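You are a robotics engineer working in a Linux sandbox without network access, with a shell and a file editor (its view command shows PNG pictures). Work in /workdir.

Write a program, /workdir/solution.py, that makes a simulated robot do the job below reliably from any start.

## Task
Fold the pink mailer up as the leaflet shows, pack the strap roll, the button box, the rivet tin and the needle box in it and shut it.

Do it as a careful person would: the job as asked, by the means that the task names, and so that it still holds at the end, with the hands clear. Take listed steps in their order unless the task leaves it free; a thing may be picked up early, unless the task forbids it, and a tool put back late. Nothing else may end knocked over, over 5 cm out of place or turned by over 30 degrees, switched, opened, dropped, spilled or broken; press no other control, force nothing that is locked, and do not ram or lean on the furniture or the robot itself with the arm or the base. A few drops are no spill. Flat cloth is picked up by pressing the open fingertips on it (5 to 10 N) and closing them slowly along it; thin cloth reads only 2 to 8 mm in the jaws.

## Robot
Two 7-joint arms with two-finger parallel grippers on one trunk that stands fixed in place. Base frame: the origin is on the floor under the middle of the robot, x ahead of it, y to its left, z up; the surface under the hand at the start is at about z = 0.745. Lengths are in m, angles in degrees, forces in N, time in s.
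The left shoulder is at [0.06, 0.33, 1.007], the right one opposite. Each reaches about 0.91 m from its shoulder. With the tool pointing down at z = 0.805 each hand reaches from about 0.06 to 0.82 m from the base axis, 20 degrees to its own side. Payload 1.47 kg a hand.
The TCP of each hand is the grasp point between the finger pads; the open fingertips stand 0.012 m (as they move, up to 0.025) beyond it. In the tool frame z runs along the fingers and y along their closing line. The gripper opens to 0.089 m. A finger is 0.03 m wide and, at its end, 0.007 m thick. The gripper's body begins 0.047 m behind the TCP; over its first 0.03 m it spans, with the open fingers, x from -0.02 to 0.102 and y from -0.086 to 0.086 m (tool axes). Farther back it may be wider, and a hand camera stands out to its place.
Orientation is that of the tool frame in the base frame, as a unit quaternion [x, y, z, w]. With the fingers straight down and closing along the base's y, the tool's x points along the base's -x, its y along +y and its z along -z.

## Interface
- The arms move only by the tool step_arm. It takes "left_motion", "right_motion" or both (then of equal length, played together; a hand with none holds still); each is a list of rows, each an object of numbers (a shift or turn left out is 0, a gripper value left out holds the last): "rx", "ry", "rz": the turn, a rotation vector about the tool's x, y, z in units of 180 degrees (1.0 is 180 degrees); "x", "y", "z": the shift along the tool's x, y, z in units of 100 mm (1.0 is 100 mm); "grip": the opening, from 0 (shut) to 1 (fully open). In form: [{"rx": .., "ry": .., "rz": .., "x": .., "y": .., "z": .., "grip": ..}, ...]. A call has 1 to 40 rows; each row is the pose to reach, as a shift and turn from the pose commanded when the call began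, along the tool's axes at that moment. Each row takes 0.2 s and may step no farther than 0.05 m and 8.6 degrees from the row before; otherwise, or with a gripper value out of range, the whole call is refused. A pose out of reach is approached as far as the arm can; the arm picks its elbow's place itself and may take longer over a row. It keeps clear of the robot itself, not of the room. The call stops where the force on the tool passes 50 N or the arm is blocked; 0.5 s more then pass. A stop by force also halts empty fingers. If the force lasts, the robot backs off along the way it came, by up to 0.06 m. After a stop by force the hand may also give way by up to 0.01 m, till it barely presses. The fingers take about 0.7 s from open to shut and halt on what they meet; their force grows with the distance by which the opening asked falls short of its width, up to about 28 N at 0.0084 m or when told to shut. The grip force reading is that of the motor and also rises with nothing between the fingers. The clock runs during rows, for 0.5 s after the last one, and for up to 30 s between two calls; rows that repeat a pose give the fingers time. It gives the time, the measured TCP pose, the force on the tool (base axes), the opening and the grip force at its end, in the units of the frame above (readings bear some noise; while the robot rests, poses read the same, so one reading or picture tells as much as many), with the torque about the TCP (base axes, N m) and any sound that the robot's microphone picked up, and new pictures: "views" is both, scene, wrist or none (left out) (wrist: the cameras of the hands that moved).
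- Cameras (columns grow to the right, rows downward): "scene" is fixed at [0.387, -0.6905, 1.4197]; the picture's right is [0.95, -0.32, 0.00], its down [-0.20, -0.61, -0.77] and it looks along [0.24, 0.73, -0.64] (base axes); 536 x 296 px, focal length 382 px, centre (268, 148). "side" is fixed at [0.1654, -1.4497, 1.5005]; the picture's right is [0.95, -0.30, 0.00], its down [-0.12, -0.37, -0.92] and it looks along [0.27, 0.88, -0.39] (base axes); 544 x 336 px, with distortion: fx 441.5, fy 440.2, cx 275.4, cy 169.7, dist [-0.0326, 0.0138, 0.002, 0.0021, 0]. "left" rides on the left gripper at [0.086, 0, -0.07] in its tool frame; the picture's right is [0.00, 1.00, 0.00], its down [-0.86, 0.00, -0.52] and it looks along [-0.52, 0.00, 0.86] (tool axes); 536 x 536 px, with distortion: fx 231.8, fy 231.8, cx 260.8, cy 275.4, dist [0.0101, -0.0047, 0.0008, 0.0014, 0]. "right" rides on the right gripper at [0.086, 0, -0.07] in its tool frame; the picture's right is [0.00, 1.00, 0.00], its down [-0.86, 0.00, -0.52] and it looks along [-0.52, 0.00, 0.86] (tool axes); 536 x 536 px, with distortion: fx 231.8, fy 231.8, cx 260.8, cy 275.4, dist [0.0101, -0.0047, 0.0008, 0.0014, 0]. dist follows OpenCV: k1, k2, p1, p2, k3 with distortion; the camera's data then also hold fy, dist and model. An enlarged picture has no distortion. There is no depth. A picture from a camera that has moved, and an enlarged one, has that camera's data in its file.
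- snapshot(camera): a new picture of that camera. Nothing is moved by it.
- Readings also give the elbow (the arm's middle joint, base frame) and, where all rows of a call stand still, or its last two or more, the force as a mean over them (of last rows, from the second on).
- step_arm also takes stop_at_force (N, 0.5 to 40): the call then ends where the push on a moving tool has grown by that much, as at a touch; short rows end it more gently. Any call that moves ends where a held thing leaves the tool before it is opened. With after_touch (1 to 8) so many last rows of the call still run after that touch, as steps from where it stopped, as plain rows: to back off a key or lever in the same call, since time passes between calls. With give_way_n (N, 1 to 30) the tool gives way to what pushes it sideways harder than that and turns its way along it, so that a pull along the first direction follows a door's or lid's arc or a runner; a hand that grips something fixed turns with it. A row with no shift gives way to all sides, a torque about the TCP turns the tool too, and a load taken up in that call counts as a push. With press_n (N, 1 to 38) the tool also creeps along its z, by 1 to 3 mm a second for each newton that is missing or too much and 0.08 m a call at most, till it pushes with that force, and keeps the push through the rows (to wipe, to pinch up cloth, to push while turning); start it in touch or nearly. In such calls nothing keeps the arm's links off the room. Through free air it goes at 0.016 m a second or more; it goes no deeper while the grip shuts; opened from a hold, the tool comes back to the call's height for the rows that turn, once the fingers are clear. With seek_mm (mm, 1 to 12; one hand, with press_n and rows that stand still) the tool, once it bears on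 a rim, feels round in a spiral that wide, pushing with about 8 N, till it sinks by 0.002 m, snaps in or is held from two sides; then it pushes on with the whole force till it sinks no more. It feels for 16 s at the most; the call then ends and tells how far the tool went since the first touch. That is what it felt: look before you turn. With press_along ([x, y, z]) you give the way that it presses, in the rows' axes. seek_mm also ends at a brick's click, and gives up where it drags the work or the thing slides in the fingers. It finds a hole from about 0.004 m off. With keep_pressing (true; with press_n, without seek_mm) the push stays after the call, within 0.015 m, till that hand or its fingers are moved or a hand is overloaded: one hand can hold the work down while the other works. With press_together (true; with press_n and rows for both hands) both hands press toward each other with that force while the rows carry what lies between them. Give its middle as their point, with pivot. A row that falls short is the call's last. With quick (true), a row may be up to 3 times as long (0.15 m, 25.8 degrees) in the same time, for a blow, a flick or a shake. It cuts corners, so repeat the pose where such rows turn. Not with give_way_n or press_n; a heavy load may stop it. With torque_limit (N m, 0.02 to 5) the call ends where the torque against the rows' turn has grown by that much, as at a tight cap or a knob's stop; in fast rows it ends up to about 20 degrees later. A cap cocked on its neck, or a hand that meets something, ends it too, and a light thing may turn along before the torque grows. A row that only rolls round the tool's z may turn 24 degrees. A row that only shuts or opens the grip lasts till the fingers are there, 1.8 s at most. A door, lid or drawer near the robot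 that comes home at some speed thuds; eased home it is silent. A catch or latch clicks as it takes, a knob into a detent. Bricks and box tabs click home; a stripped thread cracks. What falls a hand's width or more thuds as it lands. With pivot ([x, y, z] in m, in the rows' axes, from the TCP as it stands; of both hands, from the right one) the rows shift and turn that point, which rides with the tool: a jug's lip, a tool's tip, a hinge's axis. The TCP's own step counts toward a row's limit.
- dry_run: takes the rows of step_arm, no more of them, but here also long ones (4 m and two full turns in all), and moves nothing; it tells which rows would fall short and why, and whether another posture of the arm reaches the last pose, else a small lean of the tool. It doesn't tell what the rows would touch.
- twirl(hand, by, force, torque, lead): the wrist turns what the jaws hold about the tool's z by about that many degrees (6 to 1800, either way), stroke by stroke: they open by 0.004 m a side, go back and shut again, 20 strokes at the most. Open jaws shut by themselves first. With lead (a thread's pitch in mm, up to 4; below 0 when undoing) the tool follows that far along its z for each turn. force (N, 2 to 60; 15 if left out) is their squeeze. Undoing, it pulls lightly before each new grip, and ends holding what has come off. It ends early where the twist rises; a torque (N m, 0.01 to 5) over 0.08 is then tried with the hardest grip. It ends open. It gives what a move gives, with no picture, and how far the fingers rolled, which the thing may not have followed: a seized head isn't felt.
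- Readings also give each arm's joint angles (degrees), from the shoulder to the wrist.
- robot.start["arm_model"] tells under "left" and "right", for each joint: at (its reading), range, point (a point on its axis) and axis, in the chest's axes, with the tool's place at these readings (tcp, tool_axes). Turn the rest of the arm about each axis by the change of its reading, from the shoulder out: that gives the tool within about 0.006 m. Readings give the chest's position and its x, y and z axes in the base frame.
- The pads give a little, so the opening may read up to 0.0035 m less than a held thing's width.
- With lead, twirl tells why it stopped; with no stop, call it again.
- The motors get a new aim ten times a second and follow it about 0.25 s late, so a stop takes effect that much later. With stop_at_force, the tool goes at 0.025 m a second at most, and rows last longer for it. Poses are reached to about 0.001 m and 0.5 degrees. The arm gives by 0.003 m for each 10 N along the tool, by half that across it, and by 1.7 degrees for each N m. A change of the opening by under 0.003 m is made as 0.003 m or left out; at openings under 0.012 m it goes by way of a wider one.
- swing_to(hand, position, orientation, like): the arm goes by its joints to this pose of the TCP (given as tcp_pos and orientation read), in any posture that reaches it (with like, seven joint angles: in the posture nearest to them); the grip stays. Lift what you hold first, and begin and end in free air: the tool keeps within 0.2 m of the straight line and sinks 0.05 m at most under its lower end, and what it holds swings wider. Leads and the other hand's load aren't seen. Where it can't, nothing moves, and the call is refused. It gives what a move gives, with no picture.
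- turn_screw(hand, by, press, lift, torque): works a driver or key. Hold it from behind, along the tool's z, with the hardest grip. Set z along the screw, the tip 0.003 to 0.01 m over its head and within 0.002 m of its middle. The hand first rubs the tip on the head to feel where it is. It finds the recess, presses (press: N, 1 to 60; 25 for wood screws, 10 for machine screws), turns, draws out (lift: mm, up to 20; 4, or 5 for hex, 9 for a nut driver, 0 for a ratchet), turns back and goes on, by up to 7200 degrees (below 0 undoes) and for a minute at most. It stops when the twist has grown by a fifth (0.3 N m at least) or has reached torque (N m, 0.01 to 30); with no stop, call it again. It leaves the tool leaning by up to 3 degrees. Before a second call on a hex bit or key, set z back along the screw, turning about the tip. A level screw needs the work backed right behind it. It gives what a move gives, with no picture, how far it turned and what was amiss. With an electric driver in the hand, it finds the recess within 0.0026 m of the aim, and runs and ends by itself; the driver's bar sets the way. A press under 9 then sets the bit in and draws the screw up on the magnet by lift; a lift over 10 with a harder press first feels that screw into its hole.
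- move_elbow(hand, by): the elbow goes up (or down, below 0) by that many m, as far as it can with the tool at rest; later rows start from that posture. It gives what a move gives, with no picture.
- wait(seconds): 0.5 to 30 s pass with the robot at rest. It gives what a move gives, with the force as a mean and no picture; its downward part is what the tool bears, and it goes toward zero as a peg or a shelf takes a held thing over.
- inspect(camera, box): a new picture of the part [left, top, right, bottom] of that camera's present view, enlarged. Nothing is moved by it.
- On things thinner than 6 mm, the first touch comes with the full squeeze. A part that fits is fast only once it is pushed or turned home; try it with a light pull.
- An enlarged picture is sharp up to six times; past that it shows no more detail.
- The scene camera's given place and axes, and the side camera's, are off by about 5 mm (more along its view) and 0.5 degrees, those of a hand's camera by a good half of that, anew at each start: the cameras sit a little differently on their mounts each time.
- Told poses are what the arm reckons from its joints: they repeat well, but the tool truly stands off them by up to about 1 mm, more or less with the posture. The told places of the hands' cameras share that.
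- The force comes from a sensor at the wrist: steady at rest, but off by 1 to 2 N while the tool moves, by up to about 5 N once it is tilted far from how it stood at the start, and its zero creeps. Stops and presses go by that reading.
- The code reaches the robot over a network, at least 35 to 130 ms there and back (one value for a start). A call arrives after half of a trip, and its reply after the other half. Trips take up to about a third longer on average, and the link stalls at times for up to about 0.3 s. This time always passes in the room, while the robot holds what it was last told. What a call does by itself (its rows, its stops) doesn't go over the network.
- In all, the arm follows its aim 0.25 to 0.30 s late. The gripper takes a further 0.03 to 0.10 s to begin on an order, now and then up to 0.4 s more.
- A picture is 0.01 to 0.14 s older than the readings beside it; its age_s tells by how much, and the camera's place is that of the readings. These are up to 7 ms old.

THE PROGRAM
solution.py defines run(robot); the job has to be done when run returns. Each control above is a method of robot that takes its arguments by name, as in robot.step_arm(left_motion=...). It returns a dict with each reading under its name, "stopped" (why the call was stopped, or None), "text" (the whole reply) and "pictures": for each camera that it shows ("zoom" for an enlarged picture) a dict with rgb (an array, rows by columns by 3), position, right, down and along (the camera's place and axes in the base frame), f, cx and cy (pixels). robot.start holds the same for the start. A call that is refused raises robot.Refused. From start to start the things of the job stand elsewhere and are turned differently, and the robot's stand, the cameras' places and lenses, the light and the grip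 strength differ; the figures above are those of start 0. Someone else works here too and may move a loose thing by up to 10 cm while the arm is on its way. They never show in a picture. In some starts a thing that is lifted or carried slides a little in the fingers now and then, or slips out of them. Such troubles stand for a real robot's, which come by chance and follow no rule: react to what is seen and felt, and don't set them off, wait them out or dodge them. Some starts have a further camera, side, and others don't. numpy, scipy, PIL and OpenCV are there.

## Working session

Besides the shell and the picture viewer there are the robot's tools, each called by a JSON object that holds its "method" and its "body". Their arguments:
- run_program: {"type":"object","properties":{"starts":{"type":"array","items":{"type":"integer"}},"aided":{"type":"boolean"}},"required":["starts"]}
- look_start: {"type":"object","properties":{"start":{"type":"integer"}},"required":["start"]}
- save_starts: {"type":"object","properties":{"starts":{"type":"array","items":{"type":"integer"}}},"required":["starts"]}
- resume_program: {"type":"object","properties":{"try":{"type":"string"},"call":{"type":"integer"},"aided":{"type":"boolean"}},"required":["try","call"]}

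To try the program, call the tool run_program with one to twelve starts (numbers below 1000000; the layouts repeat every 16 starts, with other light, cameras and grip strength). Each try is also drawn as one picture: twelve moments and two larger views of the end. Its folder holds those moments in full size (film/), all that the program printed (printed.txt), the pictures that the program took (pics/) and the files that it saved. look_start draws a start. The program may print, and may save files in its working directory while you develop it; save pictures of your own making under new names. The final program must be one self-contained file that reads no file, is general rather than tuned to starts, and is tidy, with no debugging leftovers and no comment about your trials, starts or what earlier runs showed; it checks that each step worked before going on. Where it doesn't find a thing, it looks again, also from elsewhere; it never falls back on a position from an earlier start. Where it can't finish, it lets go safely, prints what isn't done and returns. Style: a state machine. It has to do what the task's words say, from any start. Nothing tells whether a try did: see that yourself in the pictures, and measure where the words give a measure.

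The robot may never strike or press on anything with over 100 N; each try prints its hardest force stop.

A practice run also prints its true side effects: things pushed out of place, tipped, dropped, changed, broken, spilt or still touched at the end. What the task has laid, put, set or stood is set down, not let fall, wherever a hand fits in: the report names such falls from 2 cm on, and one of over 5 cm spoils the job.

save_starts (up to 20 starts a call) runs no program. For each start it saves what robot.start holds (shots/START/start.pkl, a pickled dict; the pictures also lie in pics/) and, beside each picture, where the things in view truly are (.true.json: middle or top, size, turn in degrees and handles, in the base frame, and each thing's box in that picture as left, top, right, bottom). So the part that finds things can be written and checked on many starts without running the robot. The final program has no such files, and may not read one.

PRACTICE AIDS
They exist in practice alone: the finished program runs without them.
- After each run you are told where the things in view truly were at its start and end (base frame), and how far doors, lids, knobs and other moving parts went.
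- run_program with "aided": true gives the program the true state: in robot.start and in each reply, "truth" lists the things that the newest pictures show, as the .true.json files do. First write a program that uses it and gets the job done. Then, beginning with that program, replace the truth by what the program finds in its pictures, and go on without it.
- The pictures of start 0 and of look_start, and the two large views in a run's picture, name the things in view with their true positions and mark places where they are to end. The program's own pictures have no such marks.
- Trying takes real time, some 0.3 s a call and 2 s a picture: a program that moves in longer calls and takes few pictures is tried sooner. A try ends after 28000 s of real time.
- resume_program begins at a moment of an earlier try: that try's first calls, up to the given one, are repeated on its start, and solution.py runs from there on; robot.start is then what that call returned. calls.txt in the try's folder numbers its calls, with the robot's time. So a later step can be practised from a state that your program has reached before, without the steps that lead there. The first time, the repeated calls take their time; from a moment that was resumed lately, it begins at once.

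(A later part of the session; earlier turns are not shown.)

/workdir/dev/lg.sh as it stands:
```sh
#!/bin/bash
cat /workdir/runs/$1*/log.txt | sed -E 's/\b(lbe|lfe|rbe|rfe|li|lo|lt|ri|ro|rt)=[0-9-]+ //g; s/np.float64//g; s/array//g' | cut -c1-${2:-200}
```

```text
truly, parts that move: pink mailer right inner wall turns from 90 (shut) to 0 (open) degrees: 0 at the start, 0 to 108 on the way, 87.1 at the end; pink mailer right wall top turns from 90 (shut) to 0 (open) degrees: 0 at the start, 0 to 98.4 on the way, 92.3 at the end; pink mailer right back ear turns from 90 (shut) to 0 (open) degrees: 0 at the start, -22.5 to 148.4 on the way, 89.6 at the end; pink mailer right outer wall turns from 90 (shut) to 0 (open) degrees: 0 at the start, 0 to 90.4 on the way, 89.6 at the end; pink mailer left wall top turns from 90 (shut) to 0 (open) degrees: 0 at the start, 0 to 99.4 on the way, 92.7 at the end; pink mailer left inner wall turns from 90 (shut) to 0 (open) degrees: 0 at the start, 0 to 108.4 on the way, 86.6 at the end; pink mailer right lid wing turns from 90 (shut) to 0 (open) degrees: 0 at the start, 0 to 169.2 on the way, 95.1 at the end; pink mailer left outer wall turns from 90 (shut) to 0 (open) degrees: 0 at the start, 0 to 90.4 on the way, 89.6 at the end
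The mailer is folded, packed and shut.

start 226: the program ran to its end; ended at 617 s after 332 calls; force stops 0; side effects: none; picture: runs/088_start226/film.png
truly, at the start (base frame, m): pink mailer middle [0.436, 0.052, 0.746], turned -107.0 degrees; strap roll middle [0.542, 0.392, 0.76], turned -82.0 degrees; pink mailer inside top [0.44, 0.051, 0.748], turned -107.0 degrees; button box middle [0.452, 0.384, 0.759], turned -88.0 degrees; rivet tin middle [0.551, -0.307, 0.759], turned -69.0 degrees; needle box middle [0.466, -0.335, 0.758], turned -75.0 degrees; pink mailer right back ear middle [0.489, -0.092, 0.746], turned to 0.0 degrees (shut 90.0, open 0.0); pink mailer right outer wall middle [0.399, -0.073, 0.746], turned to 0.0 degrees (shut 90.0, open 0.0); pink mailer right wall top middle [0.389, -0.106, 0.746], turned to 0.0 degrees (shut 90.0, open 0.0); pink mailer left front ear middle [0.383, 0.195, 0.746], turned to -0.0 degrees (shut 90.0, open 0.0); pink mailer right inner wall middle [0.379, -0.139, 0.746], turned to 0.0 degrees (shut 90.0, open 0.0); pink mailer left outer wall middle [0.473, 0.176, 0.746], turned to 0.0 degrees (shut 90.0, open 0.0); pink mailer left wall top middle [0.483, 0.21, 0.746], turned to 0.0 degrees (shut 90.0, open 0.0); pink mailer left inner wall middle [0.493, 0.243, 0.746], turned to 0.0 degrees (shut 90.0, open 0.0); pink mailer right lid wing middle [0.582, -0.107, 0.746], turned to 0.0 degrees (shut 90.0, open 0.0); pink mailer back wall middle [0.525, 0.025, 0.746], turned to -0.0 degrees (shut 90.0, open 0.0)
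truly, at the end (base frame, m): pink mailer middle [0.466, 0.039, 0.746], turned -87.0 degrees; strap roll middle [0.495, 0.078, 0.758], turned -120.0 degrees; pink mailer inside top [0.47, 0.039, 0.748], turned -87.0 degrees; button box middle [0.435, 0.075, 0.757], turned 93.0 degrees; rivet tin middle [0.502, 0.003, 0.757], turned -26.0 degrees; needle box middle [0.442, 0.0, 0.756], turned -86.0 degrees; pink mailer right wall top middle [0.47, -0.057, 0.809], turned to 92.3 degrees (shut 90.0, open 0.0); pink mailer left wall top middle [0.461, 0.134, 0.809], turned to 92.8 degrees (shut 90.0, open 0.0); pink mailer right front ear middle [0.436, -0.058, 0.777], turned to 89.5 degrees (shut 90.0, open 0.0); pink mailer left front ear middle [0.427, 0.132, 0.777], turned to 89.5 degrees (shut 90.0, open 0.0); pink mailer right outer wall middle [0.471, -0.06, 0.778], turned to 89.6 degrees (shut 90.0, open 0.0); pink mailer left outer wall middle [0.461, 0.137, 0.778], turned to 89.6 degrees (shut 90.0, open 0.0); pink mailer right lid wing middle [0.47, -0.046, 0.784], turned to 96.8 degrees (shut 90.0, open 0.0); pink mailer right inner wall middle [0.47, -0.053, 0.778], turned to 87.0 degrees (shut 90.0, open 0.0); pink mailer left lid wing middle [0.462, 0.123, 0.784], turned to 95.7 degrees (shut 90.0, open 0.0); pink mailer left inner wall middle [0.461, 0.13, 0.778], turned to 86.6 degrees (shut 90.0, open 0.0)
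truly, parts that move: pink mailer right back ear turns from 90 (shut) to 0 (open) degrees: 0 at the start, -24.1 to 151.4 on the way, 89.6 at the end; pink mailer right outer wall turns from 90 (shut) to 0 (open) degrees: 0 at the start, 0 to 90.4 on the way, 89.6 at the end; pink mailer right wall top turns from 90 (shut) to 0 (open) degrees: 0 at the start, 0 to 98.5 on the way, 92.3 at the end; pink mailer left front ear turns from 90 (shut) to 0 (open) degrees: -0 at the start, -0.1 to 165.7 on the way, 89.5 at the end; pink mailer right inner wall turns from 90 (shut) to 0 (open) degrees: 0 at the start, 0 to 109 on the way, 87 at the end; pink mailer left outer wall turns from 90 (shut) to 0 (open) degrees: 0 at the start, 0 to 90.4 on the way, 89.6 at the end; pink mailer left wall top turns from 90 (shut) to 0 (open) degrees: 0 at the start, 0 to 98.3 on the way, 92.8 at the end; pink mailer left inner wall turns from 90 (shut) to 0 (open) degrees: 0 at the start, 0 to 109.4 on the way, 86.6 at the end
432 lift TROUBLE the item slipped out of the jaws
The mailer is folded, packed and shut.

start 227: the program ran to its end; ended at 564 s after 306 calls; force stops 0; side effects: none; picture: runs/088_start227/film.png
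truly, at the start (base frame, m): pink mailer middle [0.449, -0.065, 0.746], turned -57.0 degrees; strap roll middle [0.55, 0.288, 0.76], turned -72.0 degrees; pink mailer inside top [0.453, -0.063, 0.748], turned -57.0 degrees; button box middle [0.463, 0.264, 0.759], turned -77.0 degrees; rivet tin middle [0.552, -0.401, 0.759], turned -74.0 degrees; needle box middle [0.464, -0.421, 0.758], turned -80.0 degrees; pink mailer left back ear middle [0.461, 0.088, 0.746], turned to 0.0 degrees (shut 90.0, open 0.0); pink mailer left outer wall middle [0.38, 0.045, 0.746], turned to 0.0 degrees (shut 90.0, open 0.0); pink mailer left wall top middle [0.361, 0.074, 0.746], turned to 0.0 degrees (shut 90.0, open 0.0); pink mailer left lid wing middle [0.546, 0.128, 0.746], turned to 0.0 degrees (shut 90.0, open 0.0); pink mailer back wall middle [0.528, -0.015, 0.746], turned to -0.0 degrees (shut 90.0, open 0.0); pink mailer left inner wall middle [0.342, 0.103, 0.746], turned to 0.0 degrees (shut 90.0, open 0.0); pink mailer right front ear middle [0.438, -0.217, 0.746], turned to -0.0 degrees (shut 90.0, open 0.0); pink mailer lid middle [0.605, 0.034, 0.746], turned to -0.0 degrees (shut 90.0, open 0.0); pink mailer left front ear middle [0.306, -0.011, 0.746], turned to -0.0 degrees (shut 90.0, open 0.0); pink mailer front wall middle [0.371, -0.115, 0.746], turned to 0.0 degrees (shut 90.0, open 0.0)
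truly, at the end (base frame, m): pink mailer middle [0.469, -0.075, 0.746], turned -83.0 degrees; strap roll middle [0.498, -0.034, 0.758], turned -106.0 degrees; pink mailer inside top [0.473, -0.074, 0.748], turned -83.0 degrees; button box middle [0.441, -0.038, 0.757], turned 96.0 degrees; rivet tin middle [0.508, -0.107, 0.757], turned -25.0 degrees; needle box middle [0.45, -0.115, 0.756], turned -82.0 degrees; pink mailer right wall top middle [0.481, -0.169, 0.809], turned to 90.5 degrees (shut 90.0, open 0.0); pink mailer left wall top middle [0.458, 0.02, 0.809], turned to 92.9 degrees (shut 90.0, open 0.0); pink mailer right front ear middle [0.447, -0.173, 0.777], turned to 89.5 degrees (shut 90.0, open 0.0); pink mailer left front ear middle [0.424, 0.016, 0.777], turned to 89.5 degrees (shut 90.0, open 0.0); pink mailer right outer wall middle [0.481, -0.172, 0.778], turned to 89.6 degrees (shut 90.0, open 0.0); pink mailer left outer wall middle [0.458, 0.023, 0.778], turned to 89.6 degrees (shut 90.0, open 0.0); pink mailer right inner wall middle [0.48, -0.165, 0.778], turned to 88.8 degrees (shut 90.0, open 0.0); pink mailer right lid wing middle [0.48, -0.158, 0.784], turned to 97.5 degrees (shut 90.0, open 0.0); pink mailer left lid wing middle [0.46, 0.009, 0.784], turned to 97.3 degrees (shut 90.0, open 0.0); pink mailer left inner wall middle [0.458, 0.016, 0.778], turned to 86.4 degrees (shut 90.0, open 0.0)
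truly, parts that move: pink mailer left back ear turns from 90 (shut) to 0 (open) degrees: 0 at the start, -9.6 to 157.2 on the way, 89.6 at the end; pink mailer left outer wall turns from 90 (shut) to 0 (open) degrees: 0 at the start, 0 to 90.5 on the way, 89.6 at the end; pink mailer left wall top turns from 90 (shut) to 0 (open) degrees: 0 at the start, 0 to 98.3 on the way, 92.9 at the end; pink mailer left lid wing turns from 90 (shut) to 0 (open) degrees: 0 at the start, 0 to 169.7 on the way, 97.3 at the end; pink mailer back wall turns from 90 (shut) to 0 (open) degrees: -0 at the start, -0.3 to 145.4 on the way, 91.2 at the end; pink mailer left inner wall turns from 90 (shut) to 0 (open) degrees: 0 at the start, 0 to 107.7 on the way, 86.4 at the end; pink mailer right front ear turns from 90 (shut) to 0 (open) degrees: -0 at the start, -0.2 to 165.6 on the way, 89.5 at the end; pink mailer lid turns from 90 (shut) to 0 (open) degrees: -0 at the start, -0.9 to 91 on the way, 91 at the end
The mailer is folded, packed and shut.

start 228: the program ran to its end; ended at 594 s after 293 calls; force stops 0; side effects: none; picture: runs/088_start228/film.png
truly, at the start (base frame, m): pink mailer middle [0.556, -0.031, 0.746], turned -85.0 degrees; strap roll middle [0.663, 0.293, 0.76], turned -91.0 degrees; pink mailer inside top [0.56, -0.03, 0.748], turned -85.0 degrees; button box middle [0.573, 0.298, 0.759], turned -96.0 degrees; rivet tin middle [0.657, -0.366, 0.759], turned -65.0 degrees; needle box middle [0.573, -0.4, 0.758], turned -71.0 degrees; pink mailer right front ear middle [0.475, -0.161, 0.746], turned to -0.0 degrees (shut 90.0, open 0.0); pink mailer right inner wall middle [0.573, -0.229, 0.746], turned to 0.0 degrees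 (shut 90.0, open 0.0); pink mailer right wall top middle [0.57, -0.195, 0.746], turned to 0.0 degrees (shut 90.0, open 0.0); pink mailer right outer wall middle [0.567, -0.16, 0.746], turned to 0.0 degrees (shut 90.0, open 0.0); pink mailer left front ear middle [0.453, 0.083, 0.746], turned to -0.0 degrees (shut 90.0, open 0.0); pink mailer left inner wall middle [0.538, 0.168, 0.746], turned to 0.0 degrees (shut 90.0, open 0.0); pink mailer left wall top middle [0.541, 0.133, 0.746], turned to 0.0 degrees (shut 90.0, open 0.0); pink mailer left outer wall middle [0.544, 0.099, 0.746], turned to 0.0 degrees (shut 90.0, open 0.0); pink mailer front wall middle [0.463, -0.039, 0.746], turned to 0.0 degrees (shut 90.0, open 0.0); notions tray middle [0.615, -0.383, 0.75], turned -68.0 degrees
truly, at the end (base frame, m): pink mailer middle [0.47, -0.048, 0.746], turned -82.0 degrees; strap roll middle [0.495, -0.008, 0.758], turned -124.0 degrees; pink mailer inside top [0.474, -0.047, 0.748], turned -82.0 degrees; button box middle [0.441, -0.014, 0.757], turned 97.0 degrees; rivet tin middle [0.51, -0.079, 0.757], turned -17.0 degrees; needle box middle [0.452, -0.087, 0.756], turned -81.0 degrees; pink mailer left wall top middle [0.458, 0.046, 0.809], turned to 92.5 degrees (shut 90.0, open 0.0); pink mailer right wall top middle [0.483, -0.142, 0.809], turned to 92.8 degrees (shut 90.0, open 0.0); pink mailer left front ear middle [0.424, 0.042, 0.777], turned to 89.5 degrees (shut 90.0, open 0.0); pink mailer right front ear middle [0.449, -0.147, 0.777], turned to 89.5 degrees (shut 90.0, open 0.0); pink mailer left outer wall middle [0.457, 0.05, 0.778], turned to 89.6 degrees (shut 90.0, open 0.0); pink mailer right outer wall middle [0.483, -0.146, 0.778],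 turned to 89.6 degrees (shut 90.0, open 0.0); pink mailer left lid wing middle [0.46, 0.036, 0.784], turned to 95.9 degrees (shut 90.0, open 0.0); pink mailer left inner wall middle [0.458, 0.043, 0.778], turned to 86.8 degrees (shut 90.0, open 0.0); pink mailer right lid wing middle [0.482, -0.132, 0.784], turned to 96.0 degrees (shut 90.0, open 0.0); pink mailer right inner wall middle [0.482, -0.139, 0.778], turned to 86.5 degrees (shut 90.0, open 0.0)
truly, parts that move: pink mailer right front ear turns from 90 (shut) to 0 (open) degrees: -0 at the start, -0 to 161.3 on the way, 89.5 at the end; pink mailer right inner wall turns from 90 (shut) to 0 (open) degrees: 0 at the start, 0 to 108 on the way, 86.5 at the end; pink mailer right wall top turns from 90 (shut) to 0 (open) degrees: 0 at the start, 0 to 97.9 on the way, 92.8 at the end; pink mailer right outer wall turns from 90 (shut) to 0 (open) degrees: 0 at the start, 0 to 90.4 on the way, 89.6 at the end; pink mailer left front ear turns from 90 (shut) to 0 (open) degrees: -0 at the start, -0 to 167.5 on the way, 89.5 at the end; pink mailer left inner wall turns from 90 (shut) to 0 (open) degrees: 0 at the start, 0 to 107.3 on the way, 86.8 at the end; pink mailer left wall top turns from 90 (shut) to 0 (open) degrees: 0 at the start, 0 to 98.2 on the way, 92.5 at the end; pink mailer left outer wall turns from 90 (shut) to 0 (open) degrees: 0 at the start, 0 to 90.4 on the way, 89.6 at the end
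The mailer is folded, packed and shut.

start 229: the program ran to its end; ended at 563 s after 294 calls; force stops 0; side effects: none; picture: runs/088_start229/film.png
truly, at the start (base frame, m): pink mailer middle [0.588, 0.014, 0.746], turned -92.0 degrees; strap roll middle [0.653, 0.358, 0.76], turned -108.0 degrees; pink mailer inside top [0.592, 0.014, 0.748], turned -92.0 degrees; button box middle [0.569, 0.39, 0.759], turned -113.0 degrees; rivet tin middle [0.634, -0.345, 0.759], turned -98.0 degrees; needle box middle [0.546, -0.328, 0.758], turned -104.0 degrees; pink mailer right inner wall middle [0.581, -0.185, 0.746], turned to 0.0 degrees (shut 90.0, open 0.0); pink mailer right wall top middle [0.582, -0.151, 0.746], turned to 0.0 degrees (shut 90.0, open 0.0); pink mailer right outer wall middle [0.583, -0.116, 0.746], turned to 0.0 degrees (shut 90.0, open 0.0); notions tray middle [0.59, -0.337, 0.75], turned -101.0 degrees; pink mailer right back ear middle [0.675, -0.112, 0.746], turned to 0.0 degrees (shut 90.0, open 0.0); pink mailer right front ear middle [0.492, -0.105, 0.746], turned to -0.0 degrees (shut 90.0, open 0.0); pink mailer left front ear middle [0.501, 0.139, 0.746], turned to -0.0 degrees (shut 90.0, open 0.0); pink mailer right lid wing middle [0.769, -0.103, 0.746], turned to 0.0 degrees (shut 90.0, open 0.0); pink mailer left inner wall middle [0.595, 0.213, 0.746], turned to 0.0 degrees (shut 90.0, open 0.0); pink mailer left wall top middle [0.594, 0.178, 0.746], turned to 0.0 degrees (shut 90.0, open 0.0)
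truly, at the end (base frame, m): pink mailer middle [0.491, 0.011, 0.746], turned -86.0 degrees; strap roll middle [0.522, 0.051, 0.758], turned -146.0 degrees; pink mailer inside top [0.495, 0.011, 0.748], turned -86.0 degrees; button box middle [0.466, 0.049, 0.757], turned 93.0 degrees; rivet tin middle [0.528, -0.022, 0.757], turned -54.0 degrees; needle box middle [0.47, -0.031, 0.756], turned -85.0 degrees; pink mailer right wall top middle [0.497, -0.084, 0.809], turned to 91.2 degrees (shut 90.0, open 0.0); pink mailer left wall top middle [0.484, 0.106, 0.809], turned to 93.0 degrees (shut 90.0, open 0.0); pink mailer right front ear middle [0.463, -0.086, 0.777], turned to 89.5 degrees (shut 90.0, open 0.0); pink mailer left front ear middle [0.45, 0.103, 0.777], turned to 89.5 degrees (shut 90.0, open 0.0); pink mailer right outer wall middle [0.497, -0.087, 0.778], turned to 89.6 degrees (shut 90.0, open 0.0); pink mailer left outer wall middle [0.484, 0.109, 0.778], turned to 89.6 degrees (shut 90.0, open 0.0); pink mailer right lid wing middle [0.497, -0.074, 0.784], turned to 95.4 degrees (shut 90.0, open 0.0); pink mailer right inner wall middle [0.497, -0.08, 0.778], turned to 88.1 degrees (shut 90.0, open 0.0); pink mailer left lid wing middle [0.485, 0.095, 0.784], turned to 95.7 degrees (shut 90.0, open 0.0); pink mailer left inner wall middle [0.484, 0.102, 0.778], turned to 86.4 degrees (shut 90.0, open 0.0)
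truly, parts that move: pink mailer right inner wall turns from 90 (shut) to 0 (open) degrees: 0 at the start, 0 to 109 on the way, 88.1 at the end; pink mailer right wall top turns from 90 (shut) to 0 (open) degrees: 0 at the start, 0 to 98 on the way, 91.2 at the end; pink mailer right outer wall turns from 90 (shut) to 0 (open) degrees: 0 at the start, 0 to 90.4 on the way, 89.6 at the end; pink mailer right back ear turns from 90 (shut) to 0 (open) degrees: 0 at the start, -23.7 to 153.7 on the way, 89.6 at the end; pink mailer right front ear turns from 90 (shut) to 0 (open) degrees: -0 at the start, -0.2 to 165.3 on the way, 89.5 at the end; pink mailer left front ear turns from 90 (shut) to 0 (open) degrees: -0 at the start, -0.2 to 165.5 on the way, 89.5 at the end; pink mailer right lid wing turns from 90 (shut) to 0 (open) degrees: 0 at the start, 0 to 166.8 on the way, 95.4 at the end; pink mailer left inner wall turns from 90 (shut) to 0 (open) degrees: 0 at the start, 0 to 109.1 on the way, 86.4 at the end
The mailer is folded, packed and shut.

start 230: the program ran to its end; ended at 569 s after 302 calls; force stops 0; side effects: none; picture: runs/088_start230/film.png
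truly, at the start (base frame, m): pink mailer middle [0.579, -0.148, 0.746], turned -99.0 degrees; strap roll middle [0.643, 0.184, 0.76], turned -94.0 degrees; pink mailer inside top [0.583, -0.149, 0.748], turned -99.0 degrees; button box middle [0.554, 0.195, 0.759], turned -100.0 degrees; rivet tin middle [0.635, -0.506, 0.759], turned -113.0 degrees; needle box middle [0.554, -0.466, 0.758], turned -119.0 degrees; pink mailer left front ear middle [0.508, -0.013, 0.746], turned to -0.0 degrees (shut 90.0, open 0.0); trim tray middle [0.598, 0.19, 0.75], turned -97.0 degrees; pink mailer left inner wall middle [0.61, 0.049, 0.746], turned to 0.0 degrees (shut 90.0, open 0.0); pink mailer left wall top middle [0.605, 0.015, 0.746], turned to 0.0 degrees (shut 90.0, open 0.0); pink mailer left outer wall middle [0.599, -0.02, 0.746], turned to 0.0 degrees (shut 90.0, open 0.0); pink mailer front wall middle [0.487, -0.133, 0.746], turned to 0.0 degrees (shut 90.0, open 0.0); pink mailer left back ear middle [0.689, -0.042, 0.746], turned to 0.0 degrees (shut 90.0, open 0.0); pink mailer back wall middle [0.671, -0.163, 0.746], turned to -0.0 degrees (shut 90.0, open 0.0); pink mailer right front ear middle [0.469, -0.254, 0.746], turned to -0.0 degrees (shut 90.0, open 0.0); pink mailer left lid wing middle [0.779, -0.068, 0.746], turned to 0.0 degrees (shut 90.0, open 0.0)
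truly, at the end (base frame, m): pink mailer middle [0.469, -0.14, 0.746], turned -85.0 degrees; strap roll middle [0.497, -0.101, 0.758], turned -130.0 degrees; pink mailer inside top [0.473, -0.139, 0.748], turned -85.0 degrees; button box middle [0.44, -0.104, 0.757], turned 94.0 degrees; rivet tin middle [0.507, -0.173, 0.757], turned -68.0 degrees; needle box middle [0.45, -0.18, 0.756], turned -84.0 degrees; pink mailer left wall top middle [0.461, -0.045, 0.809], turned to 92.9 degrees (shut 90.0, open 0.0); pink mailer right wall top middle [0.477, -0.235, 0.81], turned to 89.4 degrees (shut 90.0, open 0.0); pink mailer right front ear middle [0.443, -0.237, 0.777], turned to 89.5 degrees (shut 90.0, open 0.0); pink mailer left front ear middle [0.427, -0.048, 0.777], turned to 89.5 degrees (shut 90.0, open 0.0); pink mailer left outer wall middle [0.461, -0.042, 0.778], turned to 89.6 degrees (shut 90.0, open 0.0); pink mailer right outer wall middle [0.478, -0.238, 0.778], turned to 89.6 degrees (shut 90.0, open 0.0); pink mailer left inner wall middle [0.462, -0.049, 0.778], turned to 86.4 degrees (shut 90.0, open 0.0); pink mailer left lid wing middle [0.463, -0.056, 0.784], turned to 97.6 degrees (shut 90.0, open 0.0); pink mailer right inner wall middle [0.477, -0.231, 0.779], turned to 90.0 degrees (shut 90.0, open 0.0); pink mailer right lid wing middle [0.477, -0.223, 0.784], turned to 97.3 degrees (shut 90.0, open 0.0)
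truly, parts that move: pink mailer left front ear turns from 90 (shut) to 0 (open) degrees: -0 at the start, -0 to 168 on the way, 89.5 at the end; pink mailer left inner wall turns from 90 (shut) to 0 (open) degrees: 0 at the start, 0 to 108.8 on the way, 86.4 at the end; pink mailer left wall top turns from 90 (shut) to 0 (open) degrees: 0 at the start, 0 to 98.4 on the way, 92.9 at the end; pink mailer left outer wall turns from 90 (shut) to 0 (open) degrees: 0 at the start, 0 to 90.5 on the way, 89.6 at the end; pink mailer front wall turns from 90 (shut) to 0 (open) degrees: 0 at the start, 0 to 133.8 on the way, 89.3 at the end; pink mailer left back ear turns from 90 (shut) to 0 (open) degrees: 0 at the start, -11.1 to 160.5 on the way, 89.6 at the end; pink mailer back wall turns from 90 (shut) to 0 (open) degrees: -0 at the start, -0.1 to 146.2 on the way, 91.1 at the end; pink mailer right front ear turns from 90 (shut) to 0 (open) degrees: -0 at the start, -0 to 164.1 on the way, 89.5 at the end
The mailer is folded, packed and shut.

start 231: the program ran to its end; ended at 583 s after 298 calls; force stops 0; side effects: none; picture: runs/088_start231/film.png
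truly, at the start (base frame, m): pink mailer middle [0.524, -0.024, 0.746], turned -80.0 degrees; strap roll middle [0.604, 0.308, 0.76], turned -96.0 degrees; pink mailer inside top [0.528, -0.024, 0.748], turned -80.0 degrees; button box middle [0.515, 0.322, 0.759], turned -102.0 degrees; rivet tin middle [0.606, -0.345, 0.759], turned -84.0 degrees; needle box middle [0.516, -0.351, 0.758], turned -89.0 degrees; pink mailer left inner wall middle [0.489, 0.172, 0.746], turned to 0.0 degrees (shut 90.0, open 0.0); pink mailer left wall top middle [0.495, 0.138, 0.746], turned to 0.0 degrees (shut 90.0, open 0.0); pink mailer left outer wall middle [0.501, 0.104, 0.746], turned to 0.0 degrees (shut 90.0, open 0.0); pink mailer left back ear middle [0.592, 0.112, 0.746], turned to 0.0 degrees (shut 90.0, open 0.0); trim tray middle [0.56, 0.315, 0.75], turned -99.0 degrees; pink mailer left front ear middle [0.412, 0.08, 0.746], turned to -0.0 degrees (shut 90.0, open 0.0); pink mailer left lid wing middle [0.687, 0.117, 0.746], turned to 0.0 degrees (shut 90.0, open 0.0); pink mailer right front ear middle [0.455, -0.161, 0.746], turned to -0.0 degrees (shut 90.0, open 0.0); pink mailer back wall middle [0.615, -0.008, 0.746], turned to -0.0 degrees (shut 90.0, open 0.0); pink mailer right wall top middle [0.553, -0.187, 0.746], turned to 0.0 degrees (shut 90.0, open 0.0)
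truly, at the end (base frame, m): pink mailer middle [0.475, -0.017, 0.746], turned -88.0 degrees; strap roll middle [0.502, 0.02, 0.758], turned -135.0 degrees; pink mailer inside top [0.479, -0.016, 0.748], turned -88.0 degrees; button box middle [0.446, 0.02, 0.757], turned 92.0 degrees; rivet tin middle [0.51, -0.051, 0.757], turned -46.0 degrees; needle box middle [0.454, -0.053, 0.756], turned -86.0 degrees; pink mailer right wall top middle [0.478, -0.112, 0.81], turned to 89.0 degrees (shut 90.0, open 0.0); pink mailer left wall top middle [0.471, 0.079, 0.81], turned to 90.1 degrees (shut 90.0, open 0.0); pink mailer right front ear middle [0.444, -0.113, 0.777], turned to 89.5 degrees (shut 90.0, open 0.0); pink mailer left front ear middle [0.437, 0.077, 0.777], turned to 89.5 degrees (shut 90.0, open 0.0); pink mailer right outer wall middle [0.478, -0.115, 0.778], turned to 89.6 degrees (shut 90.0, open 0.0); pink mailer left outer wall middle [0.471, 0.082, 0.778], turned to 89.6 degrees (shut 90.0, open 0.0); pink mailer right lid wing middle [0.478, -0.102, 0.784], turned to 94.3 degrees (shut 90.0, open 0.0); pink mailer right inner wall middle [0.478, -0.108, 0.779], turned to 90.3 degrees (shut 90.0, open 0.0); pink mailer left inner wall middle [0.471, 0.075, 0.778], turned to 89.2 degrees (shut 90.0, open 0.0); pink mailer left lid wing middle [0.472, 0.068, 0.784], turned to 97.1 degrees (shut 90.0, open 0.0)
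truly, parts that move: pink mailer left inner wall turns from 90 (shut) to 0 (open) degrees: 0 at the start, -0.1 to 109.5 on the way, 89.2 at the end; pink mailer left wall top turns from 90 (shut) to 0 (open) degrees: 0 at the start, 0 to 98.3 on the way, 90.1 at the end; pink mailer left outer wall turns from 90 (shut) to 0 (open) degrees: 0 at the start, 0 to 90.4 on the way, 89.6 at the end; pink mailer left back ear turns from 90 (shut) to 0 (open) degrees: 0 at the start, -9.4 to 154.5 on the way, 89.6 at the end; pink mailer left front ear turns from 90 (shut) to 0 (open) degrees: -0 at the start, -0.1 to 165.9 on the way, 89.5 at the end; pink mailer left lid wing turns from 90 (shut) to 0 (open) degrees: 0 at the start, 0 to 168.6 on the way, 97.1 at the end; pink mailer right front ear turns from 90 (shut) to 0 (open) degrees: -0 at the start, -0 to 168.3 on the way, 89.5 at the end; pink mailer back wall turns from 90 (shut) to 0 (open) degrees: -0 at the start, -0.1 to 145.3 on the way, 91.2 at the end
The mailer is folded, packed and shut.

start 232: the program ran to its end; ended at 559 s after 297 calls; force stops 0; side effects: none; picture: runs/088_start232/film.png
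truly, at the start (base frame, m): pink mailer middle [0.445, -0.045, 0.746], turned -104.0 degrees; strap roll middle [0.545, 0.335, 0.76], turned -70.0 degrees; pink mailer inside top [0.449, -0.046, 0.748], turned -104.0 degrees; button box middle [0.459, 0.308, 0.759], turned -75.0 degrees; rivet tin middle [0.562, -0.34, 0.759], turned -78.0 degrees; needle box middle [0.474, -0.355, 0.758], turned -83.0 degrees; pink mailer left inner wall middle [0.491, 0.148, 0.746], turned to 0.0 degrees (shut 90.0, open 0.0); pink mailer left wall top middle [0.483, 0.115, 0.746], turned to 0.0 degrees (shut 90.0, open 0.0); pink mailer left front ear middle [0.384, 0.095, 0.746], turned to -0.0 degrees (shut 90.0, open 0.0); pink mailer left outer wall middle [0.475, 0.081, 0.746], turned to 0.0 degrees (shut 90.0, open 0.0); pink mailer right wall top middle [0.406, -0.206, 0.746], turned to 0.0 degrees (shut 90.0, open 0.0); pink mailer right inner wall middle [0.398, -0.239, 0.746], turned to 0.0 degrees (shut 90.0, open 0.0); pink mailer right outer wall middle [0.414, -0.172, 0.746], turned to 0.0 degrees (shut 90.0, open 0.0); pink mailer left back ear middle [0.562, 0.052, 0.746], turned to 0.0 degrees (shut 90.0, open 0.0); pink mailer right back ear middle [0.505, -0.186, 0.746], turned to 0.0 degrees (shut 90.0, open 0.0); trim tray middle [0.502, 0.321, 0.75], turned -72.0 degrees
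truly, at the end (base frame, m): pink mailer middle [0.475, -0.029, 0.746], turned -86.0 degrees; strap roll middle [0.505, 0.01, 0.758], turned -107.0 degrees; pink mailer inside top [0.479, -0.029, 0.748], turned -86.0 degrees; button box middle [0.448, 0.006, 0.757], turned 93.0 degrees; rivet tin middle [0.513, -0.061, 0.757], turned -33.0 degrees; needle box middle [0.455, -0.067, 0.756], turned -85.0 degrees; pink mailer right wall top middle [0.482, -0.124, 0.809], turned to 92.1 degrees (shut 90.0, open 0.0); pink mailer left wall top middle [0.469, 0.066, 0.809], turned to 92.1 degrees (shut 90.0, open 0.0); pink mailer right front ear middle [0.448, -0.126, 0.777], turned to 89.5 degrees (shut 90.0, open 0.0); pink mailer left front ear middle [0.434, 0.064, 0.777], turned to 89.5 degrees (shut 90.0, open 0.0); pink mailer right outer wall middle [0.482, -0.127, 0.778], turned to 89.6 degrees (shut 90.0, open 0.0); pink mailer left outer wall middle [0.468, 0.069, 0.778], turned to 89.6 degrees (shut 90.0, open 0.0); pink mailer right lid wing middle [0.482, -0.113, 0.784], turned to 96.1 degrees (shut 90.0, open 0.0); pink mailer right inner wall middle [0.482, -0.12, 0.778], turned to 87.2 degrees (shut 90.0, open 0.0); pink mailer left lid wing middle [0.47, 0.055, 0.784], turned to 96.1 degrees (shut 90.0, open 0.0); pink mailer left inner wall middle [0.469, 0.062, 0.778], turned to 87.3 degrees (shut 90.0, open 0.0)
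truly, parts that move: pink mailer left inner wall turns from 90 (shut) to 0 (open) degrees: 0 at the start, 0 to 108.6 on the way, 87.3 at the end; pink mailer left wall top turns from 90 (shut) to 0 (open) degrees: 0 at the start, 0 to 98.3 on the way, 92.1 at the end; pink mailer left front ear turns from 90 (shut) to 0 (open) degrees: -0 at the start, -0.1 to 167.6 on the way, 89.5 at the end; pink mailer left outer wall turns from 90 (shut) to 0 (open) degrees: 0 at the start, 0 to 90.5 on the way, 89.6 at the end; pink mailer right wall top turns from 90 (shut) to 0 (open) degrees: 0 at the start, 0 to 98.2 on the way, 92.1 at the end; pink mailer right inner wall turns from 90 (shut) to 0 (open) degrees: 0 at the start, 0 to 109.5 on the way, 87.2 at the end; pink mailer right outer wall turns from 90 (shut) to 0 (open) degrees: 0 at the start, 0 to 90.4 on the way, 89.6 at the end; pink mailer left back ear turns from 90 (shut) to 0 (open) degrees: 0 at the start, -10.9 to 157.4 on the way, 89.6 at the end
The mailer is folded, packed and shut.

start 233: the program ran to its end; ended at 582 s after 392 calls; force stops 0; side effects: none; picture: runs/088_start233/film.png
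truly, at the start (base frame, m): pink mailer middle [0.522, 0.032, 0.746], turned -119.0 degrees; strap roll middle [0.614, 0.369, 0.76], turned -83.0 degrees; pink mailer inside top [0.526, 0.03, 0.748], turned -119.0 degrees; button box middle [0.525, 0.363, 0.759], turned -88.0 degrees; rivet tin middle [0.596, -0.335, 0.759], turned -94.0 degrees; needle box middle [0.507, -0.325, 0.758], turned -99.0 degrees; pink mailer left front ear middle [0.502, 0.184, 0.746], turned to -0.0 degrees (shut 90.0, open 0.0); pink mailer right inner wall middle [0.425, -0.142, 0.746], turned to 0.0 degrees (shut 90.0, open 0.0); pink mailer right wall top middle [0.442, -0.112, 0.746], turned to 0.0 degrees (shut 90.0, open 0.0); pink mailer right outer wall middle [0.459, -0.081, 0.746], turned to 0.0 degrees (shut 90.0, open 0.0); pink mailer left outer wall middle [0.586, 0.146, 0.746], turned to 0.0 degrees (shut 90.0, open 0.0); pink mailer left wall top middle [0.603, 0.176, 0.746], turned to 0.0 degrees (shut 90.0, open 0.0); pink mailer left inner wall middle [0.62, 0.206, 0.746], turned to 0.0 degrees (shut 90.0, open 0.0); pink mailer right back ear middle [0.543, -0.119, 0.746], turned to 0.0 degrees (shut 90.0, open 0.0); pink mailer front wall middle [0.442, 0.078, 0.746], turned to 0.0 degrees (shut 90.0, open 0.0); pink mailer right front ear middle [0.383, -0.03, 0.746], turned to -0.0 degrees (shut 90.0, open 0.0)
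truly, at the end (base frame, m): pink mailer middle [0.495, 0.013, 0.746], turned -85.0 degrees; strap roll middle [0.522, 0.052, 0.758], turned -119.0 degrees; pink mailer inside top [0.499, 0.013, 0.748], turned -85.0 degrees; button box middle [0.467, 0.048, 0.757], turned 94.0 degrees; rivet tin middle [0.531, -0.019, 0.757], turned -27.0 degrees; needle box middle [0.464, -0.13, 0.753], turned -87.0 degrees; pink mailer right lid wing middle [0.567, -0.091, 0.87], turned to 1.3 degrees (shut 90.0, open 0.0); pink mailer left lid wing middle [0.547, 0.129, 0.87], turned to 0.1 degrees (shut 90.0, open 0.0); pink mailer left wall top middle [0.486, 0.108, 0.809], turned to 93.1 degrees (shut 90.0, open 0.0); pink mailer right wall top middle [0.504, -0.082, 0.809], turned to 93.1 degrees (shut 90.0, open 0.0); notions tray middle [0.551, -0.33, 0.75], turned -96.0 degrees; pink mailer left front ear middle [0.452, 0.104, 0.777], turned to 89.5 degrees (shut 90.0, open 0.0); pink mailer right front ear middle [0.47, -0.085, 0.777], turned to 89.5 degrees (shut 90.0, open 0.0); pink mailer left outer wall middle [0.486, 0.111, 0.778], turned to 89.6 degrees (shut 90.0, open 0.0); pink mailer right outer wall middle [0.504, -0.085, 0.778], turned to 89.6 degrees (shut 90.0, open 0.0); pink mailer left inner wall middle [0.486, 0.104, 0.778], turned to 86.2 degrees (shut 90.0, open 0.0)
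truly, parts that move: pink mailer left front ear turns from 90 (shut) to 0 (open) degrees: -0 at the start, -0.1 to 165.9 on the way, 89.5 at the end; pink mailer right inner wall turns from 90 (shut) to 0 (open) degrees: 0 at the start, 0 to 109.7 on the way, 86.3 at the end; pink mailer right wall top turns from 90 (shut) to 0 (open) degrees: 0 at the start, 0 to 98.8 on the way, 93.1 at the end; pink mailer right outer wall turns from 90 (shut) to 0 (open) degrees: 0 at the start, 0 to 90.4 on the way, 89.6 at the end; pink mailer left outer wall turns from 90 (shut) to 0 (open) degrees: 0 at the start, -0.1 to 90.4 on the way, 89.6 at the end; pink mailer left wall top turns from 90 (shut) to 0 (open) degrees: 0 at the start, 0 to 98.2 on the way, 93.1 at the end; pink mailer left inner wall turns from 90 (shut) to 0 (open) degrees: 0 at the start, 0 to 108.9 on the way, 86.2 at the end; pink mailer right back ear turns from 90 (shut) to 0 (open) degrees: 0 at the start, -23.9 to 153.4 on the way, 89.5 at the end
397 lift TROUBLE the item slipped out of the jaws
458 stow TROUBLE the item slipped out of the jaws
486 fetch TROUBLE the needle box is no longer where it was
515 fetch TROUBLE the needle box is no longer where it was
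542 fetch TROUBLE the needle box is no longer where it was
573 fetch TROUBLE the needle box is no longer where it was
Not done: packing the needle box; checking the contents; folding the lid's wings; folding the tuck flap; shutting the lid.

start 235: the program ran to its end; ended at 568 s after 294 calls; force stops 0; side effects: none; picture: runs/088_start235/film.png
truly, at the start (base frame, m): pink mailer middle [0.476, -0.126, 0.746], turned -111.0 degrees; strap roll middle [0.541, 0.231, 0.76], turned -88.0 degrees; pink mailer inside top [0.48, -0.127, 0.748], turned -111.0 degrees; button box middle [0.451, 0.232, 0.759], turned -93.0 degrees; rivet tin middle [0.566, -0.48, 0.759], turned -77.0 degrees; needle box middle [0.478, -0.497, 0.758], turned -82.0 degrees; pink mailer left front ear middle [0.434, 0.021, 0.746], turned to -0.0 degrees (shut 90.0, open 0.0); pink mailer left wall top middle [0.535, 0.029, 0.746], turned to 0.0 degrees (shut 90.0, open 0.0); pink mailer left inner wall middle [0.547, 0.061, 0.746], turned to 0.0 degrees (shut 90.0, open 0.0); pink mailer left outer wall middle [0.523, -0.004, 0.746], turned to 0.0 degrees (shut 90.0, open 0.0); trim tray middle [0.496, 0.231, 0.75], turned -91.0 degrees; pink mailer right inner wall middle [0.405, -0.312, 0.746], turned to 0.0 degrees (shut 90.0, open 0.0); pink mailer right wall top middle [0.418, -0.28, 0.746], turned to 0.0 degrees (shut 90.0, open 0.0); pink mailer front wall middle [0.39, -0.093, 0.746], turned to 0.0 degrees (shut 90.0, open 0.0); pink mailer left back ear middle [0.606, -0.044, 0.746], turned to 0.0 degrees (shut 90.0, open 0.0); pink mailer right outer wall middle [0.43, -0.247, 0.746], turned to 0.0 degrees (shut 90.0, open 0.0)
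truly, at the end (base frame, m): pink mailer middle [0.479, -0.107, 0.746], turned -88.0 degrees; strap roll middle [0.504, -0.069, 0.758], turned -126.0 degrees; pink mailer inside top [0.483, -0.107, 0.748], turned -88.0 degrees; button box middle [0.45, -0.072, 0.757], turned 91.0 degrees; rivet tin middle [0.513, -0.143, 0.757], turned -35.0 degrees; needle box middle [0.457, -0.146, 0.756], turned -88.0 degrees; pink mailer right wall top middle [0.483, -0.202, 0.81], turned to 88.7 degrees (shut 90.0, open 0.0); pink mailer left wall top middle [0.476, -0.012, 0.81], turned to 90.2 degrees (shut 90.0, open 0.0); pink mailer right front ear middle [0.448, -0.204, 0.777], turned to 89.5 degrees (shut 90.0, open 0.0); pink mailer left front ear middle [0.441, -0.014, 0.777], turned to 89.5 degrees (shut 90.0, open 0.0); pink mailer right outer wall middle [0.483, -0.206, 0.778], turned to 89.6 degrees (shut 90.0, open 0.0); pink mailer left outer wall middle [0.476, -0.009, 0.778], turned to 89.6 degrees (shut 90.0, open 0.0); pink mailer right inner wall middle [0.482, -0.199, 0.779], turned to 90.7 degrees (shut 90.0, open 0.0); pink mailer right lid wing middle [0.482, -0.19, 0.784], turned to 99.4 degrees (shut 90.0, open 0.0); pink mailer left inner wall middle [0.476, -0.016, 0.778], turned to 89.2 degrees (shut 90.0, open 0.0); pink mailer left lid wing middle [0.477, -0.023, 0.784], turned to 97.1 degrees (shut 90.0, open 0.0)
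truly, parts that move: pink mailer left front ear turns from 90 (shut) to 0 (open) degrees: -0 at the start, -0.2 to 168.4 on the way, 89.5 at the end; pink mailer left wall top turns from 90 (shut) to 0 (open) degrees: 0 at the start, 0 to 98.3 on the way, 90.2 at the end; pink mailer left inner wall turns from 90 (shut) to 0 (open) degrees: 0 at the start, 0 to 104.5 on the way, 89.2 at the end; pink mailer left outer wall turns from 90 (shut) to 0 (open) degrees: 0 at the start, 0 to 90.4 on the way, 89.6 at the end; pink mailer right inner wall turns from 90 (shut) to 0 (open) degrees: 0 at the start, 0 to 107.4 on the way, 90.7 at the end; pink mailer right wall top turns from 90 (shut) to 0 (open) degrees: 0 at the start, 0 to 94.7 on the way, 88.7 at the end; pink mailer front wall turns from 90 (shut) to 0 (open) degrees: 0 at the start, 0 to 134.2 on the way, 89.2 at the end; pink mailer left back ear turns from 90 (shut) to 0 (open) degrees: 0 at the start, -10.1 to 154.7 on the way, 89.6 at the end
The mailer is folded, packed and shut.
```

```bash
cd /workdir; for d in runs/088_*; do echo -n "${d##*start} "; grep DRIVE $d/log.txt | sed -E 's/^[0-9]+ DRIVE //; s/\|.*//' | head -2 | tr '\n' ';'; echo; done; bash dev/lg.sh 088_start233 250 | sed -n '/== pack/,$p' | sed -E 's/\| [a-z=0-9 -]*\|/|/' | tail -62; ls runs/088_start233/pics | tail -32 | xargs
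```

```text
218 w 55.1 near [-48.  101.8] [56.0, 114.2] ;w 48.5 near [-56.   74.4] [69.8, 110.4] ;
224 w 54.8 near [-48.  102.5] [54.3, 111.8] ;w 49.1 near [-56.1  75.6] [68.0, 108.5] ;
225 w 55.1 near [-48.1 102. ] [55.7, 113.6] ;w 50.0 near [-54.   76.3] [65.1, 116.7] ;
226 w 55.0 near [-48.9 102.1] [55.5, 108.7] ;w 48.6 near [-55.4  74.5] [69.2, 108.0] ;
227 w 54.7 near [-47.8 100.7] [57.3, 112.5] ;w 49.0 near [-56.2  73.2] [71.1, 107.0] ;
228 w 54.8 near [-47.6 101.5] [55.2, 113.3] ;w 49.6 near [-53.2  76.3] [65.1, 115.7] ;
229 w 54.5 near [-48.8 100.3] [56.4, 111.8] ;w 49.7 near [-54.6  75.7] [66.1, 115.4] ;
230 w 54.7 near [-47.7 101. ] [56.4, 114.5] ;w 49.6 near [-54.   76.3] [65.7, 114.3] ;
231 w 54.9 near [-49.1 100.8] [56.0, 114.1] ;w 48.4 near [-57.1  73.8] [70.0, 109.5] ;
232 w 55.2 near [-47.9 101.8] [56.6, 114.9] ;w 48.0 near [-55.   74.5] [70.6, 111.3] ;
233 
235 w 54.7 near [-47.8 101.2] [55.6, 113.5] ;w 49.1 near [-54.2  75.7] [66.6, 114.5] ;
366 close at 0.0 | 494 12 746 y5 t0 | L 0.0 0.3 -0.2 R -0.5 0.1 -0.2 
== stow 369.4
372 SEEN 496.3 12.9 y4.2  mis 0.00 | 494 12 746 y5 t0 | L 0.2 0.1 0.2 R -0.6 0.0 -0.2 
380 set down 0.3 w 59.6 | 494 12 746 y5 t0 | L 0.1 0.5 0.7 R -0.6 0.0 -0.4 
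== pack 384.7
== fetch 384.7
391 item rivet tin (([ 595.8, -334.6,  750. ]), -40) e 0.3[([0.596, -0.335, 0.759], 0)] | 494 12 746 y5 t0 | L 0.1 -0.1 0.1 R -0.4 0.6 -0.2 
391 room 33.9 | 494 12 746 y5 t0 | L 0.1 -0.1 0.1 R -0.4 0.6 -0.2 
392 item rivet tin (([ 595.2, -333.6,  750. ]), -40) e 0.4[([0.596, -0.335, 0.759], 0)] | 494 12 746 y5 t0 | L 0.0 0.2 0.1 R -0.5 0.6 -0.2 
392 room 32.8 | 494 12 746 y5 t0 | L 0.0 0.2 0.1 R -0.5 0.6 -0.2 
== lift 392.1
394 close at 0.0 | 494 12 746 y5 t0 | L -0.1 0.3 0.0 R -0.6 0.5 -0.2 
397 TROUBLE the item slipped out of the jaws | 494 12 746 y5 t0 | L 0.2 0.5 -0.2 R -0.6 0.7 -0.8 stopped in row 3 (right hand): the held thing left the tool; the commanded pose is now the measured one
== recover 397.4
410 SEEN 493.6 12.4 y5.5  mis 0.01 | 494 12 746 y5 t0 | L 0.0 0.2 0.1 R -0.3 0.2 -0.3 
== pack 410.2
== fetch 410.2
424 item rivet tin (([ 599.5, -329.8,  750. ]), -60) e 0.3[([0.599, -0.331, 0.759], 0)] | 494 12 746 y5 t0 | L 0.2 0.0 0.1 R -0.5 0.4 -0.5 
424 room 30.4 | 494 12 746 y5 t0 | L 0.2 0.0 0.1 R -0.5 0.4 -0.5 
426 item rivet tin (([ 598.8, -328.6,  750. ]), -60) e 0.3[([0.599, -0.331, 0.759], 0)] | 494 12 746 y5 t0 | L -0.1 0.1 -0.1 R -0.4 0.6 -0.1 
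426 room 29.6 | 494 12 746 y5 t0 | L -0.1 0.1 -0.1 R -0.4 0.6 -0.1 
== lift 426.3
429 close at 0.0 | 494 12 746 y5 t0 | L 0.1 -0.1 0.2 R -0.4 0.5 -0.3 
== stow 432.1
434 SEEN 494.7 13.1 y6.4  mis 0.00 | 494 12 746 y5 t0 | L -0.1 0.2 0.0 R -0.4 0.6 -1.0 
442 set down 0.8 w 49.1 | 495 13 746 y5 t0 | L 0.3 -0.1 0.1 R -0.5 0.7 0.4 
== pack 446.6
== fetch 446.6
448 item needle box (([ 506.9, -325.2,  750. ]), -9) e 0.9[([0.507, -0.325, 0.758], 0)] | 495 13 746 y5 t0 | L 0.0 -0.1 0.0 R 0.0 0.0 -0.5 
448 room inf | 495 13 746 y5 t0 | L 0.0 -0.1 0.0 R 0.0 0.0 -0.5 
449 item needle box (([ 506.8, -324.6,  750. ]), -9) e 1.1[([0.507, -0.325, 0.758], 0)] | 495 13 746 y5 t0 | L 0.0 0.2 0.0 R -0.2 0.0 0.0 
449 room inf | 495 13 746 y5 t0 | L 0.0 0.2 0.0 R -0.2 0.0 0.0 
== lift 449.4
452 close at 0.0 | 495 13 746 y5 t0 | L 0.2 0.2 0.0 R -0.2 -0.1 -0.3 
== stow 455.6
457 SEEN 496.0 14.2 y6.6  mis 0.00 | 495 13 746 y5 t0 | L 0.1 0.1 0.1 R -0.3 -0.3 -0.6 
458 TROUBLE the item slipped out of the jaws | 495 13 746 y5 t0 | L 0.0 0.3 0.0 R -0.2 -0.5 -0.4 stopped in row 5 (right hand): the held thing left the tool; the commanded pose is now the measured one
== recover 458.3
469 SEEN 494.9 12.9 y5.8  mis 0.01 | 495 13 746 y5 t0 | L -0.2 0.3 0.1 R -0.2 0.0 -0.3 
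== pack 469.1
== fetch 469.1
486 item needle box None e 7.0[([0.464, -0.13, 0.753], 0)] | 495 13 746 y5 t0 | L -0.2 -0.2 -0.1 R 0.0 -0.5 -0.4 
486 TROUBLE the needle box is no longer where it was | 495 13 746 y5 t0 | L -0.2 -0.2 -0.1 R 0.0 -0.5 -0.4 
== recover 485.9
498 SEEN 494.8 13.0 y5.8  mis 0.01 | 495 13 746 y5 t0 | L 0.3 -0.1 0.1 R -0.4 -0.1 -0.3 
== pack 497.7
== fetch 497.7
515 item needle box None e 7.0[([0.464, -0.13, 0.753], 0)] | 495 13 746 y5 t0 | L 0.2 -0.1 0.1 R 0.1 -0.6 -0.5 
515 TROUBLE the needle box is no longer where it was | 495 13 746 y5 t0 | L 0.2 -0.1 0.1 R 0.1 -0.6 -0.5 
== recover 514.7
526 SEEN 494.7 13.2 y5.7  mis 0.01 | 495 13 746 y5 t0 | L -0.3 0.0 0.2 R -0.4 0.0 -0.4 
== pack 526.2
== fetch 526.2
542 item needle box None e 7.0[([0.464, -0.13, 0.753], 0)] | 495 13 746 y5 t0 | L -0.1 0.3 0.0 R -0.3 -0.3 -0.6 
542 TROUBLE the needle box is no longer where it was | 495 13 746 y5 t0 | L -0.1 0.3 0.0 R -0.3 -0.3 -0.6 
== recover 542.5
554 SEEN 494.6 13.2 y5.7  mis 0.01 | 495 13 746 y5 t0 | L 0.5 0.1 0.0 R -0.1 0.2 -0.7 
== pack 554.4
== fetch 554.4
573 item needle box None e 7.0[([0.464, -0.13, 0.753], 0)] | 495 13 746 y5 t0 | L 0.1 0.2 0.2 R -0.1 -0.8 -0.8 
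573 TROUBLE the needle box is no longer where it was | 495 13 746 y5 t0 | L 0.1 0.2 0.2 R -0.1 -0.8 -0.8 
== give_up 572.8
388_left.json 388_left.png 389_right.json 389_right.png 395_right.json 395_right.png 396_left.json 396_left.png 397_right.json 397_right.png 398_scene.json 398_scene.png 408_left.json 408_left.png 409_right.json 409_right.png 413_left.json 413_left.png 414_right.json 414_right.png 418_left.json 418_left.png 419_right.json 419_right.png 425_right.json 425_right.png 426_left.json 426_left.png 427_right.json 427_right.png 428_scene.json 428_scene.png
```

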